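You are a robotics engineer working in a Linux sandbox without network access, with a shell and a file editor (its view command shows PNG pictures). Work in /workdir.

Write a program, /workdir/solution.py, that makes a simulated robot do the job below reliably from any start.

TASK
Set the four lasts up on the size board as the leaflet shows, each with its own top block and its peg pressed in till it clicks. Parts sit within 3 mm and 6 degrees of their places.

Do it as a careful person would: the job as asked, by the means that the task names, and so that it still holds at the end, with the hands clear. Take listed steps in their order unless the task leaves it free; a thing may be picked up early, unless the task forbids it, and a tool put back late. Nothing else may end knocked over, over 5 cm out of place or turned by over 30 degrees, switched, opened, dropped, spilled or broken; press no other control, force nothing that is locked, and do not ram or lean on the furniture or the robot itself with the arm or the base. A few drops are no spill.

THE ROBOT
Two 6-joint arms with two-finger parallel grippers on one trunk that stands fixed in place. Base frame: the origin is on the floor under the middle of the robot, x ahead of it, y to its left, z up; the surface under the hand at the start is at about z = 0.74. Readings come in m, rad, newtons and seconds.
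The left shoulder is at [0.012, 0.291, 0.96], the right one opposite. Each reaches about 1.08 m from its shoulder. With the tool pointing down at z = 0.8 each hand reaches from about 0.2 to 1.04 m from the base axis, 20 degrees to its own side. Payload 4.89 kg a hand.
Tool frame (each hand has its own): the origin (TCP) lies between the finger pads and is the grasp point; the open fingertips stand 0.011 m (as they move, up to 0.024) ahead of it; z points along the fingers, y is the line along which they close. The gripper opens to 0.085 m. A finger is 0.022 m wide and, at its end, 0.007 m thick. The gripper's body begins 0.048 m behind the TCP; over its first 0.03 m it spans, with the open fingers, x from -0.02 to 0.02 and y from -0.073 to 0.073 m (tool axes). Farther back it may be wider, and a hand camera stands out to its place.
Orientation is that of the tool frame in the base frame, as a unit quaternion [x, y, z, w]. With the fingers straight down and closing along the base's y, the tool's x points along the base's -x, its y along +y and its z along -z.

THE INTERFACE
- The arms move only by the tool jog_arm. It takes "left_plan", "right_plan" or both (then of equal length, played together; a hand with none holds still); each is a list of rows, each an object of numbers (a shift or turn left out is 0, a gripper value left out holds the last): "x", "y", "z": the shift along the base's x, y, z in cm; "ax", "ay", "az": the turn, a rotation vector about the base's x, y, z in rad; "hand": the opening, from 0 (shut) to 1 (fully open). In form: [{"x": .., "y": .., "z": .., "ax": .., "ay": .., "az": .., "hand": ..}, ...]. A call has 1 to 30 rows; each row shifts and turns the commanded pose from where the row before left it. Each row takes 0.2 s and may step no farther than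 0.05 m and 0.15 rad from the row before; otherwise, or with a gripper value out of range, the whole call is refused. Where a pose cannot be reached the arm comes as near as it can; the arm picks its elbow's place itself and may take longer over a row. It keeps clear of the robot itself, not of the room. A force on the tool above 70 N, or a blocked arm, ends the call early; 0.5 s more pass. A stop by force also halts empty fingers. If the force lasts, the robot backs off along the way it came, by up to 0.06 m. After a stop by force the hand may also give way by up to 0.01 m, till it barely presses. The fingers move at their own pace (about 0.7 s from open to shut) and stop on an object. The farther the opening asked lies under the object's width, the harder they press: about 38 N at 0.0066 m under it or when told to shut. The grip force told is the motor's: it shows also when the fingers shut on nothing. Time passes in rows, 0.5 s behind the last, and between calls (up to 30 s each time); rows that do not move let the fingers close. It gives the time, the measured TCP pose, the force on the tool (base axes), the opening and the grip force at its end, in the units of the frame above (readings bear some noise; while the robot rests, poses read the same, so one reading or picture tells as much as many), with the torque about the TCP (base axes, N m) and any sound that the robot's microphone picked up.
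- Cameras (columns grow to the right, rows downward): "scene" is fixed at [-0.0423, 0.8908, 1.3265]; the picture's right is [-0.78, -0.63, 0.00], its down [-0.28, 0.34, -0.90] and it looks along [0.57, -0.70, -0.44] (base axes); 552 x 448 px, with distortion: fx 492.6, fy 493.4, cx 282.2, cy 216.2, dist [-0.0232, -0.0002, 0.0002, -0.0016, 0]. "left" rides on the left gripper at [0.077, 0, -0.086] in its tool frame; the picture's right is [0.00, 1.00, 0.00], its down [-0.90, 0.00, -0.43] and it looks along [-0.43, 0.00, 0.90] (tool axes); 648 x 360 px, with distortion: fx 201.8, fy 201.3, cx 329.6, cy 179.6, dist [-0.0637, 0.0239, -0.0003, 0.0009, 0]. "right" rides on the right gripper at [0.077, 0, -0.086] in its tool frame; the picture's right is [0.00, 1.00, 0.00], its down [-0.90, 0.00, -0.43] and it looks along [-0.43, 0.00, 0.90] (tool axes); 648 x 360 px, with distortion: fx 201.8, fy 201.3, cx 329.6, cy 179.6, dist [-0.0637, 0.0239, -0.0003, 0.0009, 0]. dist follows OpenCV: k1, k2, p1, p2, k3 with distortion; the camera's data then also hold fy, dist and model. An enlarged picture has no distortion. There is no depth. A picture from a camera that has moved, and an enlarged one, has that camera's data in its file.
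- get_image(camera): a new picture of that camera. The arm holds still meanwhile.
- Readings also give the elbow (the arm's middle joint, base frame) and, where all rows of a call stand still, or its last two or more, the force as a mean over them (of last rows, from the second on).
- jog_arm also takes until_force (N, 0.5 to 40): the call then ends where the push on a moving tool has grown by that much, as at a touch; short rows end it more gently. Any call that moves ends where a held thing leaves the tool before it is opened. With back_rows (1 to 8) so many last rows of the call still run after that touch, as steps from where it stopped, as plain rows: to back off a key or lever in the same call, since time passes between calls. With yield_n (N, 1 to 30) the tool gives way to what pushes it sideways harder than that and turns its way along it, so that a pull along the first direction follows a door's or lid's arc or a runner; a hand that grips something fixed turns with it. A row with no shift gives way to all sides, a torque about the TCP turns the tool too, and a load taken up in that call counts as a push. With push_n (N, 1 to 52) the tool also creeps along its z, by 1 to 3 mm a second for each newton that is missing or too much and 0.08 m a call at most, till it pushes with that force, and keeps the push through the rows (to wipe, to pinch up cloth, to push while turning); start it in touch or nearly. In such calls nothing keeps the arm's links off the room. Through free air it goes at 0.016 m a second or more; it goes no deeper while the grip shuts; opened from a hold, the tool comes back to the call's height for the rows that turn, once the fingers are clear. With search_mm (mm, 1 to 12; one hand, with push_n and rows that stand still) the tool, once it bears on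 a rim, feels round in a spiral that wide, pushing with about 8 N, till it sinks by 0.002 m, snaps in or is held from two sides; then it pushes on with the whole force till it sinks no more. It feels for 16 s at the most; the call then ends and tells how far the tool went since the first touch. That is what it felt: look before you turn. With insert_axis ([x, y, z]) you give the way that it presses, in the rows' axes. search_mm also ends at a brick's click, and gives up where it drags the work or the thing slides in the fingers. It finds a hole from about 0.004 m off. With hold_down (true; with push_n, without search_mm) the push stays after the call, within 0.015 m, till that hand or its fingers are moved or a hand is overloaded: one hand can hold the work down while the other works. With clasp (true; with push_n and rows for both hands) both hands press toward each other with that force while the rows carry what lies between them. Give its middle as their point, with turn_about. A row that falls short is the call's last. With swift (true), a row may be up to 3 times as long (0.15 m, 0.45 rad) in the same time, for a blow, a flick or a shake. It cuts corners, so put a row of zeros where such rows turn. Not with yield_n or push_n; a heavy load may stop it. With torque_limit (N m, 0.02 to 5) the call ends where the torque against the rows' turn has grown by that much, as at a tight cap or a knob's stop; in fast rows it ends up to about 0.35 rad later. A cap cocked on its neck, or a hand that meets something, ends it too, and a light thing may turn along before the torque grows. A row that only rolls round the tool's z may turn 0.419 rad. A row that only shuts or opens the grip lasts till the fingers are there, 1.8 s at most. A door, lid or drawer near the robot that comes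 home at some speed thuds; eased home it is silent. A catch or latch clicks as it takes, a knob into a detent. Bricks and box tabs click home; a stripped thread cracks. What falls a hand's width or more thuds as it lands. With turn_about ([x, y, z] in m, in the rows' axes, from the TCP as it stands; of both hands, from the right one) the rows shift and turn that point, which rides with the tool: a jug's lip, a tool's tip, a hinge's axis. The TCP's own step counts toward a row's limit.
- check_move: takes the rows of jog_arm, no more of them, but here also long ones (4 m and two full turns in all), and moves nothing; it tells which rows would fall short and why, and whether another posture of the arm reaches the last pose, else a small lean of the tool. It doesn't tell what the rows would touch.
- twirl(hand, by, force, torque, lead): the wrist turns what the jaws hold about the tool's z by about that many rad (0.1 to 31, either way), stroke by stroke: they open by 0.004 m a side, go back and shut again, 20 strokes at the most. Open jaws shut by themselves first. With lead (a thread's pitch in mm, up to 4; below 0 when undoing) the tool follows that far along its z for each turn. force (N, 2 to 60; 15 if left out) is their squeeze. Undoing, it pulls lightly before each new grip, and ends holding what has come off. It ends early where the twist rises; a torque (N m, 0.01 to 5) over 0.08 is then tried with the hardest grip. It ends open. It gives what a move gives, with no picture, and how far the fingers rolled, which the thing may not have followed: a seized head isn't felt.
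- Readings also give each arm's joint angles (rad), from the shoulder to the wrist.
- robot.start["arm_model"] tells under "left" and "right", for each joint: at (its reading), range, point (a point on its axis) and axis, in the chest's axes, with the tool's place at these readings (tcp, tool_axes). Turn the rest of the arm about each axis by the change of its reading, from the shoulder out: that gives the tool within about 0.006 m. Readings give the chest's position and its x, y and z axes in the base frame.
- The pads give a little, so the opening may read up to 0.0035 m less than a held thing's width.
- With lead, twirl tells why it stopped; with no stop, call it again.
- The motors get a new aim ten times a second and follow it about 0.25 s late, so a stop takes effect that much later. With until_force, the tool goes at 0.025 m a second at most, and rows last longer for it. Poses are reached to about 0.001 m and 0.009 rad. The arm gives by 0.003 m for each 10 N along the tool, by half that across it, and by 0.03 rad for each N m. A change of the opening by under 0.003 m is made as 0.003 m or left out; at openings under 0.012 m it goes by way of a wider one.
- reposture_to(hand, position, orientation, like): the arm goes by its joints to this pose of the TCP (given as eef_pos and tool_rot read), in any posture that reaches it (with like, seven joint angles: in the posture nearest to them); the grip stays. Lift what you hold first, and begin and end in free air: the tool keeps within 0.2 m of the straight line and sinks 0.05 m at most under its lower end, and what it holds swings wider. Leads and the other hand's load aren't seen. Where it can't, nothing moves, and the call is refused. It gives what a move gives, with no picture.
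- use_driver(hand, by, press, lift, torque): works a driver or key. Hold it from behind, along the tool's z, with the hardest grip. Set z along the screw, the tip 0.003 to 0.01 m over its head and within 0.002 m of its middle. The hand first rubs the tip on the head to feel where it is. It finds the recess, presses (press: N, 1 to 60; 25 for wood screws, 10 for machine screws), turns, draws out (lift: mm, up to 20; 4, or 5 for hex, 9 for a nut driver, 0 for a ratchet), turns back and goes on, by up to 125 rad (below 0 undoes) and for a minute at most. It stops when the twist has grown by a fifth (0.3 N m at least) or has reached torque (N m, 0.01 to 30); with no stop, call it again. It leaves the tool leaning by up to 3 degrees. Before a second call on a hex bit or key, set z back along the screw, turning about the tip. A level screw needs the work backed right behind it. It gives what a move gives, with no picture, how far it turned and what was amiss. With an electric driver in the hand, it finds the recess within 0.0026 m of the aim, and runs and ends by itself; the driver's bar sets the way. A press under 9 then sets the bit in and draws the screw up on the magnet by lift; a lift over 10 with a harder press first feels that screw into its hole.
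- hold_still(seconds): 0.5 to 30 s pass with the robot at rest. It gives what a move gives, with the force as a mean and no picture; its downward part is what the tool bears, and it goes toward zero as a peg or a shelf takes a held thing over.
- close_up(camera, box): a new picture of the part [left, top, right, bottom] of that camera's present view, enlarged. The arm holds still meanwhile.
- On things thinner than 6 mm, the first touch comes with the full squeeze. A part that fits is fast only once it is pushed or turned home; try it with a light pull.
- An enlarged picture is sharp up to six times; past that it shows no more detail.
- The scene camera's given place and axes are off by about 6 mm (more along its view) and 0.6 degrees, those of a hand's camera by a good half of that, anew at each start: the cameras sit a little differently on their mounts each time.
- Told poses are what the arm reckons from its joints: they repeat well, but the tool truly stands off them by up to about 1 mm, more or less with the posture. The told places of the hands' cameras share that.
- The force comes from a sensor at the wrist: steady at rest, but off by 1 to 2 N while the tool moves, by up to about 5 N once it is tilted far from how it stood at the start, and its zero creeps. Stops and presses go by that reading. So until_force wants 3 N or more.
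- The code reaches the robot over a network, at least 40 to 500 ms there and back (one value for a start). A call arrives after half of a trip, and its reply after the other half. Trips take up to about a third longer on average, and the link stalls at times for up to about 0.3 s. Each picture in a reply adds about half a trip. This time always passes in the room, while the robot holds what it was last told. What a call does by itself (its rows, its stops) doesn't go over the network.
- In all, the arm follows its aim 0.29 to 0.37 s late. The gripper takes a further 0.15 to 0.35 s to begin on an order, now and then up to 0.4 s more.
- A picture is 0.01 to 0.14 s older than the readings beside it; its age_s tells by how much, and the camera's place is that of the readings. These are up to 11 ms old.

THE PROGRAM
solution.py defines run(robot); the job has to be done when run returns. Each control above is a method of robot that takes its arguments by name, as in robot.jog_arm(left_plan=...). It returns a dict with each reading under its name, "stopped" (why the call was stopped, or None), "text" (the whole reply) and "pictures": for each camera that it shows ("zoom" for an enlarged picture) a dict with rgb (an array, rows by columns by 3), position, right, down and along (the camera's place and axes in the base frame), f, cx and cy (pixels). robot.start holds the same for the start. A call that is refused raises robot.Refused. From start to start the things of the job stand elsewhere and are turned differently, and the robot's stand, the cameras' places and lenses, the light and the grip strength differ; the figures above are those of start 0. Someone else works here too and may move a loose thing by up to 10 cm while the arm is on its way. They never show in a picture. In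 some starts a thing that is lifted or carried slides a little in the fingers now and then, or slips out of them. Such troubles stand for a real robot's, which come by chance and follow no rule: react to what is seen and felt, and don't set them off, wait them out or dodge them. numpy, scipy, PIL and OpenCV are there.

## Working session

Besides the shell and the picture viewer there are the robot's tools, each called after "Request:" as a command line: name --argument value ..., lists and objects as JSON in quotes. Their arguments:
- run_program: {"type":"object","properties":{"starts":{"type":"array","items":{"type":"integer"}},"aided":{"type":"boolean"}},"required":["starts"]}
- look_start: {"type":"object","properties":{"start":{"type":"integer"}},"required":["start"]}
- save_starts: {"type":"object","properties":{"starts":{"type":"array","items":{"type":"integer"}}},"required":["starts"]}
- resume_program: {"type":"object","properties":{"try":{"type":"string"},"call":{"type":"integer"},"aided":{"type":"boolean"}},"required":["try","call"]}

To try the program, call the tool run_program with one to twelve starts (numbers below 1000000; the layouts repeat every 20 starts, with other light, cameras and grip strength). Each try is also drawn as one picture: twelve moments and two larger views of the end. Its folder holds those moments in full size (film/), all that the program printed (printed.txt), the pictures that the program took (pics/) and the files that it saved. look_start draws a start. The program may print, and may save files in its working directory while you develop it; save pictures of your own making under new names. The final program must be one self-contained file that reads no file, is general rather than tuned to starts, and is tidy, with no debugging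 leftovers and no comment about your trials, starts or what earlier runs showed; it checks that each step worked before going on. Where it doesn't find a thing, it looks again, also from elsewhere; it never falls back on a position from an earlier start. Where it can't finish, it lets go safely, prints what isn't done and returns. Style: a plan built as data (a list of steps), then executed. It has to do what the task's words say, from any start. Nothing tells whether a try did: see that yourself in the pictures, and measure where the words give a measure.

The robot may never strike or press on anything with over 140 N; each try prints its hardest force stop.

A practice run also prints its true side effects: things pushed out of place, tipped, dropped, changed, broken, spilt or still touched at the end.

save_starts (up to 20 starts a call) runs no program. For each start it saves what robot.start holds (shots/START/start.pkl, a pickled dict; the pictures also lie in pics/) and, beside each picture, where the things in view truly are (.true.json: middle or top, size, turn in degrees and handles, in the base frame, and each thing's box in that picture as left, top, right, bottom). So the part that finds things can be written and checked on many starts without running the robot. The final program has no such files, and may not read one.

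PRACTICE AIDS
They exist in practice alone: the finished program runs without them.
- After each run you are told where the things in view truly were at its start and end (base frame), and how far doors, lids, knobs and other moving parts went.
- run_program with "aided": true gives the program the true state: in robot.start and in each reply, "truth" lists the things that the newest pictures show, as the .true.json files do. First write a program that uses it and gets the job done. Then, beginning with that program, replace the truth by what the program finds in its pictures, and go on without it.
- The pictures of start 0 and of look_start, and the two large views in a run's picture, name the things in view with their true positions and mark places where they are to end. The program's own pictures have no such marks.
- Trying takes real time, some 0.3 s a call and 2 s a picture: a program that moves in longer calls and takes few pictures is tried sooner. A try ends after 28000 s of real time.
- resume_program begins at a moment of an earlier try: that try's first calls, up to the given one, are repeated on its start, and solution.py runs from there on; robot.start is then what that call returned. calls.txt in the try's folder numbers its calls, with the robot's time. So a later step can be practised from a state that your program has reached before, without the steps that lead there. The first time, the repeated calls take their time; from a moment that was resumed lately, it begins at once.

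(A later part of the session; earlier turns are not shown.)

```bash
cd /workdir && cat src/j_job.py
```

```text
# ---------------------------------------------------------------- the work

PRESSES = (15, 22, 30, 38, 45, 52)    # newtons


class Job(Workplace):
    """What the hands do. Each method checks its own result and raises Setback where it is amiss."""

    inspected = False

    def pick_up(self, part, pick):
        arm, grip = pick.arm, pick.grip
        self.travel(arm, shifted(part.pose @ grip.onto, HOVER * Z), pick.opening)
        self.confirm(part, arm)
        grasp = part.pose @ grip.onto
        if strain(arm, grasp, pick.opening, self.relief(part)) == np.inf:
            raise Setback(f"the {part.name} has to be taken another way")
        arm.go(shifted(grasp, HOVER * Z))
        if arm.feel_down(HOVER):
            if arm.pose[2, 3] > grasp[2, 3] + 3 * MM:
                part.lose(part.centre)
                raise Setback(f"the fingers met something above the {part.name}")
            arm.rise(1.2 * MM)
            grasp[2, 3] = arm.pose[2, 3]
        arm.load, arm.hold = part, inverse(grasp) @ part.pose @ grip.onto @ inverse(grip.held)
        arm.open_to(0)
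        if arm.opening < EMPTY or abs(arm.opening - grip.width) > 8 * MM:
            arm.open_to(pick.opening)
            arm.load = None
            part.lose(part.centre)
            raise Setback(f"the fingers missed the {part.name}")
        arm.rise(HOVER)
        self.measure_hold(arm)

    def confirm(self, part, arm):
        """A close look at a part that is about to be touched."""
        view = arm.picture(part.surroundings(0.02))
        found = part.refit(part.pose, [view], self.known(part))
        if found.score < FAIR:
            part.lose(part.centre)
            raise Setback(f"the {part.name} is not where it was")
        part.pose = found.pose

    def measure_hold(self, arm, doubt=0.8, target=np.zeros((0, 3))):
        """Measures how the part sits in the fingers; below the score doubt, it may have swung or slid.
        Gives the view, which also takes in the target's points, and whether it showed the part."""
        part = arm.load
        part.pose = arm.pose @ arm.hold
        view = arm.picture(np.vstack([part.surroundings(0.015), target]))
        axes, expected, others = arm.pose[:3, :3], arm.pose @ arm.hold, self.known(part)
        pads = place(arm.pose, (fingertip(arm.opening) - 7 * MM) * Z)

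        def refit(pose, slide, swing_, reach):
            twists = freedom((slide, MM, slide), (0.02, swing_, 0.04), axes, place(pose, part.shape.centre) - pads)
            return part.refit(pose, [view], others, twists, reach)

        def merit(found):
            return found.score - 0.25 * part.gap(found.pose, expected) / part.shape.radius

        found = refit(expected, 0.7 * MM, 0.015, 2.2 * MM)
        if found.score < doubt:
            slid = max((refit(shifted(turned(expected, angle * axes[:, 1], pads), axes @ (x, 0, z)), 4 * MM, 0.15, 6 * MM)
                        for x, z, angle in itertools.product((0, -7 * MM, 7 * MM), (0, 8 * MM), (0, -0.2, 0.2))), key=merit)
            if merit(slid) > merit(found) + 0.1:
                found = slid
        if found.score > FAIR:
            part.pose, arm.hold = found.pose, inverse(arm.pose) @ found.pose
        return view, found.score > FAIR

    def take_aim(self, arm, doubt):
        """Measures, in one picture, the part in the hand and the thing it goes into; gives that one's pose."""
        part, base = arm.load, arm.load.base
        view, shown = self.measure_hold(arm, doubt, place(base.pose @ part.seat, circle(0 * Z, 0.025)))
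        if not shown:
            raise Setback(f"the {part.name} is not to be seen in the fingers")
        found = base.refit(base.pose, [view], self.known(base), NEARLY_THERE, 4 * MM, part.target)
        if found.score < 0.4:
            if base in self.parts:
                base.lose(base.centre)
            raise Setback(f"the {base.name} is not to be seen in its place")
        return found.pose

    def put_in(self, arm, release):
        """Lowers the part in the hand into its place by sight, lets go of it and looks whether it sits."""
        part, base = arm.load, arm.load.base.pose
        release, relief = part.seat @ inverse(part.home) @ release, self.relief(part)

        def station(offset):
            return base @ frame(offset) @ release @ inverse(arm.hold)

        self.travel(arm, station(part.STATIONS[0]))
        for aim in part.AIMS:
            for offset, doubt in zip(part.STATIONS[1:], (0.8, FAIR)):
                base = self.take_aim(arm, doubt)
                if not arm.reaches(station(offset)) or relief.room(arm.body(station(2 * MM * Z), arm.opening)) == 0:
                    raise Setback(f"the {part.name} has shifted too far in the fingers")
                arm.go(station(offset + aim), shift=0.015)
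            bottom = arm.pose[2, 3] - part.STATIONS[-1][2]
            arm.feel_down(part.STATIONS[-1][2] + 3 * MM, shift=3 * MM)
            if arm.pose[2, 3] < bottom + part.SHORT:
                self.let_go(arm)
                if self.seated(part, [arm.picture(part.surroundings(0.03))]):
                    return
                return part.lose(part.centre)
            arm.rise(bottom + part.STATIONS[0][2] - arm.pose[2, 3])
        raise Setback(f"the {part.name} does not go in")

    def put_down(self, arm, release):
        """Sets the part in the hand on the table; where it settles has to be seen."""
        part = arm.load
        self.travel(arm, shifted(release @ inverse(arm.hold), 0.04 * Z))
        arm.feel_down(0.055)
        self.let_go(arm)
        part.lose(part.centre)

    def let_go(self, arm):
        arm.load.pose = arm.pose @ arm.hold
        arm.open_to(arm.opening + RELEASE_GAP)
        arm.load = None
        arm.rise(0.06)

    def bring(self, part):
        """Carries a part to its place, or to the table where it has to be gripped anew."""
        if part.pose is None:
            self.locate(part)
        if part.fitted:
            return
        relief = self.relief(part)
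        choices = picks(self.arms, part, part.pose, relief)
        move = direct = best_move(choices, part.goals(), relief)
        if direct.cost > 5:
            move = min(direct, stopover_move(self.arms, choices, part, part.centre, self.board, relief), key=cost_of)
        if not move.pick:
            part.lose(part.centre)
            raise Setback(f"there is no way to take the {part.name}")
        self.inspected = False
        self.pick_up(part, move.pick)
        (self.put_in if move is direct else self.put_down)(move.pick.arm, move.release)

    def press(self, peg):
        """Presses on a peg's head with the shut fingertips, harder and harder till it clicks."""
        head = place(peg.base.pose @ peg.seat, HEAD_LENGTH * Z)
        arm = min(self.arms, key=lambda arm: np.linalg.norm(arm.pose[:3, 3] - head))
        relief, standing = self.relief(peg), peg.length - peg.ENTRY + peg.SHORT
        home = min((arm.rolled(head + fingertip(0) * Z, -Z, roll) for roll in np.arange(-2.5, 2.6, 0.5)),
                   key=lambda pose: strain(arm, pose, 0, relief) + 0.1 * abs(arm.roll(pose) - arm.roll(arm.pose)))
        self.travel(arm, shifted(home, (standing + 0.01) * Z), 0)
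        clicks = arm.clicks
        if not arm.feel_down(standing + 0.015, 4):
            peg.lose(head)
            raise Setback(f"the {peg.name} is not in its hole")
        for force in PRESSES:
            arm.jog(8 * [{}], push_n=force)
            if arm.clicks > clicks:
                break
        peg.clicked = arm.pose[2, 3] < home[2, 3] + (4 if arm.clicks > clicks else 1.5) * MM
        arm.rise(0.06)
        if not peg.clicked:
            raise Setback(f"the {peg.name} does not click")
        peg.pose = peg.base.pose @ peg.seat

    def inspect(self):
        """Looks whether everything still sits in its place, and again from other sides where in doubt."""
        for column in zip(self.lasts, self.blocks, self.pegs):
            views = self.look_round(column[0].centre, 0.25, (0,))
            for part in column:
                if not self.seated(part, views) and not self.seated(part, self.look_round(part.centre, 0.25, (-2, 2))):
                    part.lose(part.centre)
                    raise Setback(f"the {part.name} is out of its place")
        self.inspected = True

    def free_hands(self):
        """After a setback: notes what has left the fingers, and sets down what is still in them."""
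        for arm in self.arms:
            if arm.load:
                part = arm.load
                arm.open_to(0)
                if arm.opening < EMPTY:
                    arm.load = None
                    part.lose(arm.pose[:3, 3])
                    continue
                pick = Pick(0, arm, Grip(inverse(arm.hold), None, arm.opening, 0), 0)
                move = stopover_move(self.arms, [pick], part, arm.pose[:3, 3], self.board, self.relief(part))
                if not move.pick:
                    raise Setback(f"there is no room to set the {part.name} down")
                self.put_down(arm, move.release)

    def withdraw(self):
        """Lowers whatever the hands still hold till it rests, lets go, and takes them out of the way."""
        for arm in self.arms:
            try:
                if arm.load:
                    arm.feel_down(0.25)
                    self.let_go(arm)
                self.park(arm)
            except Setback as setback:
                print("Setback:", setback)


# ---------------------------------------------------------------- the plan

Step = namedtuple("Step", "title act done")
TRIES = 10    # for each step


def plan(job):
    def fitting(part):
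        return Step(f"set the {part.name} in its place", lambda: job.bring(part), lambda: part.fitted)

    def pressing(peg):
        return Step(f"press the {peg.name} in till it clicks", lambda: job.press(peg), lambda: peg.clicked)

    return [Step("find the board and the parts", job.take_stock, lambda: job.stock_taken),
            *(fitting(part) for part in job.lasts + job.blocks),
            *(step for peg in job.pegs for step in (fitting(peg), pressing(peg))),
            Step("look the board over", job.inspect, lambda: job.inspected)]


def run(robot):
    job = Job(robot)
    steps, tries = plan(job), Counter()
    while (step := next((step for step in steps if not step.done()), None)) and tries[step.title] < TRIES:
        tries[step.title] += 1
        try:
            job.free_hands()
            step.act()
        except (Setback, robot.Refused) as setback:
            print("Setback:", setback)
    job.withdraw()
    for step in steps:
        if not step.done():
            print("Not done:", step.title)
```

```bash
cd /workdir && cat src/b1_shape.py src/b2_table.py src/b3_parts.py src/b4_hand.py
```

```text
# ---------------------------------------------------------------- shapes

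class Shape:
    """A closed triangle mesh with the lines that show on it.

    lofts: (rings, paints) each; rings are closed sections of equal length, paints name
    the colour between one ring and the next. marks: (line, surface normal or zeros, cue) each;
    walking along the line, the cue is strong on the left and weak on the right.
    rimmed: whether the silhouette counts among its lines.
    """

    def __init__(self, lofts, marks=(), rimmed=True):
        self.rimmed = rimmed
        points, faces, paints = [], [], []
        for rings, colours in lofts:
            rings = np.asarray(rings)
            count, size = rings.shape[:2]
            index = sum(map(len, points)) + np.arange(count * size).reshape(count, size)
            points.append(rings.reshape(-1, 3))
            following = np.roll(index, -1, axis=1)
            for i, j in itertools.product(range(count - 1), range(size)):
                a, b, c, d = index[i, j], following[i, j], following[i + 1, j], index[i + 1, j]
                faces += [(a, b, c), (a, c, d)]
                paints += 2 * [colours[i] if isinstance(colours[i], str) else colours[i][j]]
            for ring, paint in ((index[0, ::-1], colours[0]), (index[-1], colours[-1])):
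                for j in range(size // 2 - 1):
                    faces += [(ring[j], ring[j + 1], ring[-j - 2]), (ring[j], ring[-j - 2], ring[-j - 1])]
                    paints += 2 * [paint]
        self.points, self.faces, self.paints = np.concatenate(points), np.array(faces), np.array(paints)
        corners = self.points[self.faces]
        self.middles = corners.mean(axis=1)
        spans = np.cross(corners[:, 1] - corners[:, 0], corners[:, 2] - corners[:, 0])
        self.normals, self.areas = unit(spans), np.linalg.norm(spans, axis=1) / 2
        owner = {(face[k], face[(k + 1) % 3]): n for n, face in enumerate(faces) for k in range(3)}
        self.edges = np.array(list(owner))
        self.own_face = np.array(list(owner.values()))
        self.far_face = np.array([owner[b, a] for a, b in owner])
        volumes = np.linalg.det(corners)
        self.centre = volumes @ corners.sum(axis=1) / (4 * volumes.sum())
        self.radius = np.linalg.norm(self.points - self.centre, axis=1).max()
        self.marks = [np.concatenate(column) for column in zip(*(self._mark(*mark) for mark in marks))]
        self.skin, self.skin_face = self._scatter(600)

    @staticmethod
    def _mark(line, normal, cue):
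        line = np.asarray(line, float)
        normals = np.broadcast_to(normal, (len(line) - 1, 3))
        return (line[1:] + line[:-1]) / 2, unit(np.diff(line, axis=0)), normals, np.full(len(normals), cue)

    def _scatter(self, count):
        """Points spread evenly over the surface, and the face of each."""
        steps = (np.arange(count) + 0.5) / count
        face = np.searchsorted(np.cumsum(self.areas), steps * self.areas.sum())
        u, v = (np.outer([0.7548777, 0.5698403], np.arange(count)) + 0.5) % 1
        weights = np.stack([1 - np.sqrt(u), np.sqrt(u) * (1 - v), np.sqrt(u) * v], axis=1)
        return np.einsum("nk,nkd->nd", weights, self.points[self.faces[face]]), face

    def rim(self, eye, spacing):
        """Samples along the edges where the surface turns away from the eye: (edge, fraction)."""
        facing = np.einsum("ij,ij->i", self.normals, eye - self.middles) > 0
        edge = np.flatnonzero(facing[self.own_face] & ~facing[self.far_face])
        ends = self.points[self.edges[edge]]
        reach = np.r_[0, np.cumsum(np.linalg.norm(ends[:, 1] - ends[:, 0], axis=1))]
        stops = np.arange(spacing / 2, reach[-1], spacing)
        k = np.searchsorted(reach, stops) - 1
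        return edge[k], (stops - reach[k]) / (reach[k + 1] - reach[k])

    def hides(self, eye, points, margin=2 * MM):
        """Which of the points lie behind the shape as seen from the eye."""
        front = np.einsum("ij,ij->i", self.normals, eye - self.middles) > 0
        a, b, c = (self.points[self.faces[front, k]] - eye for k in range(3))
        rays = points - eye
        sides = [rays @ np.cross(p, q).T for p, q in ((b, a), (c, b), (a, c))]
        through = (sides[0] > 0) & (sides[1] > 0) & (sides[2] > 0)
        limit = 1 - margin / np.linalg.norm(rays, axis=1)
        nearer = np.einsum("ij,ij->i", a, self.normals[front]) > limit[:, None] * (rays @ self.normals[front].T)
        return (through & nearer).any(axis=1)


def circle(centre, radius, count=16):
    angles = np.linspace(0, 2 * np.pi, count + 1)
    return np.asarray(centre) + radius * np.stack([np.cos(angles), np.sin(angles), 0 * angles], axis=1)


def section_ring(row):
    """A row of LAST_SECTIONS as a closed ring, up the left side and down the right."""
    width, height = np.reshape(row[2:], (-1, 2)).T
    y = row[1] + np.r_[width, -width[::-1]]
    return np.stack([np.full(len(y), row[0]), y, np.r_[height, height[::-1]]], axis=1)


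# Sections through the largest last with its block on, from heel to toe, in mm: x, the middle's y,
# then (half width, height) from the sole up. The other sizes are scaled copies.
LAST_SECTIONS = MM * np.array([
    [-94.5, 0.7, 3.5, 0.0, 3.0, 9.3, 2.0, 20.6, 0.9, 31.8, 1.0, 35.2, 0.8, 38.0, 0.8, 45.1, 0.6, 45.8],
    [-92.5, 0.6, 9.4, 0.0, 9.5, 9.1, 8.4, 20.7, 5.8, 31.8, 4.7, 37.7, 4.6, 43.3, 4.1, 57.6, 3.5, 61.7],
    [-88.5, 0.4, 16.1, 0.0, 16.9, 8.9, 15.9, 20.8, 13.4, 31.8, 10.2, 38.7, 8.3, 45.8, 8.2, 63.9, 8.0, 70.7],
    [-82.0, 0.4, 21.3, 0.0, 22.4, 9.0, 21.4, 20.9, 18.3, 31.8, 14.1, 38.8, 11.5, 46.5, 11.5, 66.1, 10.7, 75.6],
    [-74.0, 0.4, 24.3, 0.0, 26.0, 9.5, 24.6, 20.9, 20.8, 31.8, 16.4, 38.9, 13.1, 46.8, 13.2, 66.7, 12.1, 75.6],
    [-64.0, 0.6, 25.8, 0.0, 27.7, 9.4, 26.1, 21.0, 21.8, 31.8, 17.5, 39.1, 13.9, 47.1, 13.7, 67.0, 13.0, 75.6],
    [-51.0, 1.1, 25.8, 0.0, 27.6, 9.0, 26.4, 21.1, 21.7, 31.8, 17.5, 39.4, 13.9, 47.6, 13.4, 67.4, 13.0, 75.6],
    [-37.8, 1.7, 25.5, 0.0, 27.5, 8.7, 26.3, 20.9, 22.1, 31.8, 17.5, 39.5, 13.9, 47.9, 13.7, 67.6, 13.1, 75.6],
    [-26.0, 2.1, 25.7, 0.0, 27.5, 8.7, 26.2, 20.8, 22.2, 31.8, 17.8, 39.6, 13.9, 48.0, 13.8, 67.6, 13.4, 75.6],
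    [-17.0, 2.5, 25.8, 0.0, 27.7, 8.7, 26.4, 20.8, 22.3, 31.8, 18.0, 39.7, 14.1, 48.0, 13.7, 67.6, 13.4, 75.6],
    [-12.5, 2.7, 26.2, 0.0, 28.0, 8.8, 26.6, 20.9, 22.6, 31.8, 18.4, 39.8, 14.5, 48.1, 14.0, 66.8, 13.3, 74.7],
    [-6.7, 2.7, 27.0, 0.0, 28.6, 9.0, 27.3, 20.9, 22.7, 31.8, 19.2, 40.2, 15.8, 48.7, 14.5, 64.4, 12.8, 71.0],
    [4.9, 2.8, 28.8, 0.0, 30.6, 8.9, 28.8, 20.2, 23.5, 31.8, 21.0, 40.1, 17.9, 48.1, 15.1, 58.2, 12.0, 62.3],
    [14.0, 2.3, 31.2, 0.0, 32.7, 8.4, 30.8, 19.7, 24.7, 31.8, 22.3, 39.1, 19.1, 46.0, 14.8, 52.5, 10.6, 55.6],
    [24.6, 1.5, 33.5, 0.0, 35.2, 7.7, 33.3, 19.4, 26.2, 31.8, 23.2, 36.9, 19.3, 41.9, 14.1, 45.7, 8.7, 47.8],
    [35.0, 0.8, 35.3, 0.0, 36.9, 8.1, 35.1, 18.4, 29.3, 27.7, 24.4, 32.3, 19.0, 35.8, 13.3, 38.4, 7.5, 40.2],
    [46.0, 0.3, 35.6, 0.0, 37.2, 7.0, 35.5, 16.5, 29.6, 24.2, 24.7, 28.2, 18.9, 31.3, 12.9, 33.5, 7.1, 35.0],
    [56.0, -0.3, 34.7, 1.3, 36.5, 6.5, 34.5, 15.0, 28.8, 21.9, 23.8, 25.2, 18.2, 27.9, 12.4, 30.3, 6.5, 31.1],
    [66.3, -0.9, 32.4, 2.7, 34.0, 7.2, 32.0, 14.7, 26.9, 20.3, 22.3, 23.3, 17.1, 25.9, 11.6, 28.0, 5.7, 28.6],
    [77.0, -1.6, 27.5, 3.9, 28.6, 8.3, 26.9, 14.0, 22.8, 18.4, 19.4, 21.1, 14.9, 22.9, 9.8, 24.5, 4.6, 25.6],
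    [86.0, -2.2, 20.3, 5.6, 20.9, 9.6, 19.5, 13.7, 16.5, 16.3, 14.5, 17.9, 11.1, 19.6, 7.1, 20.7, 3.1, 21.4],
    [91.5, -2.7, 11.9, 7.0, 12.0, 9.6, 11.2, 12.4, 9.6, 13.4, 8.7, 14.1, 6.4, 15.0, 4.0, 16.1, 1.4, 16.3],
    [94.5, -3.0, 2.6, 8.0, 2.6, 8.9, 2.6, 10.1, 2.5, 10.2, 2.5, 10.3, 1.6, 10.4, 0.3, 10.9, 0.3, 11.5],
])
NOTCH_BACK, STRIPE, NOTCH_FRONT, TOE_CAP = 7, 11, 14, 18    # rows of LAST_SECTIONS
SEAT, LAST_TOP = 31.8 * MM, 75.6 * MM
PEG_HOLE, THIMBLE = MM * np.array([-23.6, 2.1, 0]), MM * np.array([-62.4, 0.2, 0])
BLOCK_PLAY = 0.6 * MM
SCALE = {"white": 1.0, "blue": 176 / 189, "yellow": 163 / 189, "red": 150 / 189}
HEAD_RADIUS, HEAD_LENGTH, SHAFT_RADIUS, PEG_BITE = 8 * MM, 15 * MM, 3 * MM, 10 * MM
BOARD_SIZE, POCKET_DEPTH, POCKET_PLAY = MM * np.array([235.5, 359.2, 14]), 4 * MM, 0.5 * MM
DOT_X, DOT_RADIUS, DOT_SHIFT, HEEL_X = 16.7 * MM, 9.0 * MM, 13.5 * MM, 35.8 * MM
POCKET_Y = {"white": -131.7 * MM, "blue": -41.6 * MM, "yellow": 46.4 * MM, "red": 131.6 * MM}
HOLDER_SIZE, HOLDER_HOLE, HOLDER_FLOOR = MM * np.array([100, 30, 36]), 28 * MM, 5 * MM
LEAFLET_SIZE, LEAFLET_RIDGE = np.array([0.193, 0.42, 0.265]), 0.145
TABLE_LOW, TABLE_HIGH = np.array([-0.3, -0.61]), np.array([0.53, 0.61])    # in the board's frame; a wall at +x


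def last_rings(colour, first, final, levels=slice(None)):
    return np.array([section_ring(np.r_[row[:2], row[2:].reshape(-1, 2)[levels].ravel()])
                     for row in SCALE[colour] * LAST_SECTIONS[first:final + 1]])


def divided(line, step):
    return [np.linspace(a, b, 2 + int(np.linalg.norm(b - a) / step)) for a, b in zip(line, line[1:])]


def paint_border(ring, toward):
    """Marks along an open run of a ring, between green and a colour that lies toward +x or -x."""
    return [(piece, unit(np.cross(toward * X, piece[1] - piece[0])), "green") for piece in divided(ring[::-toward], 2 * MM)]


def creases(ring):
    """Marks along the sharp edges round a flat end face."""
    return [(piece, np.zeros(3), "shade") for piece in divided(np.vstack([ring, ring[:1]]), 3 * MM)]


def last_shape(colour):
    """Origin: the middle of the sole; x toward the toe."""
    scale, final = SCALE[colour], len(LAST_SECTIONS) - 1
    fore = last_rings(colour, NOTCH_FRONT, final)
    notch = last_rings(colour, NOTCH_BACK, NOTCH_FRONT, slice(3, None))
    thimble = scale * (THIMBLE + LAST_TOP * Z)
    return Shape(
        [(last_rings(colour, 0, NOTCH_BACK), NOTCH_BACK * ["green"]),
         (last_rings(colour, NOTCH_BACK, NOTCH_FRONT, slice(4)), (NOTCH_FRONT - NOTCH_BACK) * ["green"]),
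         (fore, (TOE_CAP - NOTCH_FRONT) * ["green"] + (final - TOE_CAP) * [colour])],
        [(circle(thimble, 6 * MM)[::-1], Z, "green"),
         (circle(thimble, 3.8 * MM)[::-1], Z, "light"),
         (circle(scale * (PEG_HOLE + SEAT * Z), 3.4 * MM)[::-1], Z, "light")]
        + paint_border(fore[TOE_CAP - NOTCH_FRONT], 1) + creases(notch[0]) + creases(notch[-1]))


def block_shapes(colour):
    """The block with all its lines, with those that show once it is seated, and with its peg hole alone.

    It shares its last's frame: seated, both have the same pose.
    """
    rings = last_rings(colour, NOTCH_BACK, NOTCH_FRONT, slice(3, None))
    rings[0, :, 0] += BLOCK_PLAY
    rings[-1, :, 0] -= BLOCK_PLAY
    stripe, paints = STRIPE - NOTCH_BACK, (len(rings) - 1) * ["green"]
    paints[stripe] = 2 * ["green"] + 5 * [colour] + 3 * ["green"]
    hole = [(circle(SCALE[colour] * (PEG_HOLE + LAST_TOP * Z), 3.7 * MM, 36)[::-1], Z, "light")]
    top = hole + paint_border(rings[stripe, 2:-2], 1) + paint_border(rings[stripe + 1, 2:-2], -1)
    return (Shape([(rings, paints)], top + creases(rings[0]) + creases(rings[-1])),
            Shape([(rings, paints)], top, rimmed=False), Shape([(rings, paints)], hole, rimmed=False))


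def shaft_length(colour):
    return SCALE[colour] * (LAST_TOP - SEAT) + PEG_BITE


def peg_shape(colour):
    """Origin: the underside of the head; z from the tip toward the head."""
    length = shaft_length(colour)
    shaft = [(1.2 * MM, -length), (SHAFT_RADIUS, 3.5 * MM - length), (SHAFT_RADIUS, 0)]
    head = [(HEAD_RADIUS, 0), (HEAD_RADIUS, HEAD_LENGTH - 1.4 * MM), (HEAD_RADIUS - 1.2 * MM, HEAD_LENGTH)]
    return Shape([([circle(z * Z, radius, 24)[:-1] for radius, z in profile], 2 * [paint])
                  for profile, paint in ((shaft, "steel"), (head, colour))])


def rectangle(x0, x1, y0, y1):
    return np.array([(x0, y0, 0), (x1, y0, 0), (x1, y1, 0), (x0, y1, 0)])


def pocket_pose(colour):
    """Where a last sits, in the board's frame."""
    return frame((HEEL_X - SCALE[colour] * LAST_SECTIONS[0, 0], POCKET_Y[colour], BOARD_SIZE[2] - POCKET_DEPTH))


def dot_place(colour):
    return np.array([DOT_X, POCKET_Y[colour] + DOT_SHIFT, BOARD_SIZE[2]])


def board_shape():
    """Origin: the foot of the near edge's middle; x toward the toes."""
    length, width, height = BOARD_SIZE
    marks = []
    for colour in COLOURS:
        rows = SCALE[colour] * LAST_SECTIONS
        half = rows[:, 2::2].max(axis=1)
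        rim = np.c_[np.r_[rows[:, 0], rows[::-1, 0]], np.r_[rows[:, 1] + half, (rows[:, 1] - half)[::-1]]]
        run = unit(np.roll(rim, -1, axis=0) - np.roll(rim, 1, axis=0))
        rim = np.c_[rim + POCKET_PLAY * run[:, ::-1] * (-1, 1), np.full(len(rim), POCKET_DEPTH)]
        marks += [(place(pocket_pose(colour), np.vstack([rim, rim[:1]])), Z, "light"),
                  (circle(dot_place(colour), DOT_RADIUS, 20), Z, "shade")]
    foot = rectangle(0, length, -width / 2, width / 2)
    return Shape([([foot, foot + height * Z], ["wood"])], marks, rimmed=False)


def holder_shape():
    """Origin: the middle of its foot; x along its two holes."""
    length, width, height = HOLDER_SIZE
    foot = rectangle(-length / 2, length / 2, -width / 2, width / 2)
    return Shape([([foot, foot + height * Z], ["wood"])],
                 [(circle((x, 0, height), 3.5 * MM)[::-1], Z, "light") for x in (-HOLDER_HOLE, HOLDER_HOLE)])


def leaflet_shape():
    """Origin: the middle of its front edge; the sheet leans toward +x."""
    depth, width, height = LEAFLET_SIZE
    rings = [rectangle(part * LEAFLET_RIDGE, depth + part * (LEAFLET_RIDGE + MM - depth), -width / 2, width / 2)
             + part * height * Z for part in np.linspace(0, 1, 25)]
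    return Shape([(rings, 24 * ["paper"])])


# ---------------------------------------------------------------- the hand's shape

DOWN = np.diag([-1.0, 1.0, -1.0])
FULL_OPENING, EMPTY, PAD_HALF_WIDTH = 85 * MM, 2.5 * MM, 11 * MM
CAMERA_PLACE = MM * np.array([77, 0, -86])


def fingertip(opening):
    """How far the fingertips stand ahead of the TCP."""
    return 0.011 + 0.0546 * (np.sqrt(1 - ((opening / 2 - 0.0052) / 0.05715) ** 2) - 0.757)


def finger_boxes(opening):
    """The fingers and the palm as boxes (low corner, high corner) in the tool frame."""
    gap, tip = opening / 2 / MM, fingertip(opening) / MM
    finger = [(11, gap, gap + 7, tip - 38, tip),
              (8, gap + 7, gap + 13.5, tip - 38, tip - 5),
              (19.5, gap - 1, gap + 14, tip - 52, tip - 38),
              (14, gap + 14, gap + 32, tip - 56, tip - 36),
              (14, gap / 2 + 22, 0.6 * gap + 48, -48, tip - 52),
              (19.5, 0.75 * gap - 3, 0.8 * gap + 15, -48, tip - 52)]
    return MM * np.array([box for half, near, far, back, front in finger for box in (
        ((-half, near, back), (half, far, front)), ((-half, -far, back), (half, -near, front)))]
        + [((-20, -73, -100), (20, 73, -48))])


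BODY_BOXES = MM * np.array([((-39, -42, -300), (39, 42, -98)), ((-55, -18, -124), (-30, 18, -79)),
                            ((39, -14, -125), (99, 14, -82))])
WRIST_BALL = 0.065 * unit(np.array([step for step in itertools.product(range(-2, 3), repeat=3) if any(step)]))


def box_points(low, high, spacing):
    axes = [np.linspace(a, b, 2 + int((b - a) / spacing)) for a, b in zip(low, high)]
    grid = np.stack(np.meshgrid(*axes), axis=-1).reshape(-1, 3)
    return grid[(np.isclose(grid, low) | np.isclose(grid, high)).any(axis=1)]


@functools.lru_cache(maxsize=None)
def hand_points(opening):
    """Points on the hand's surface, in the tool frame."""
    boxes = np.concatenate([finger_boxes(opening), BODY_BOXES])
    return np.vstack([box_points(low, high, 6 * MM if high[2] > 0 else 14 * MM) for low, high in boxes])
```

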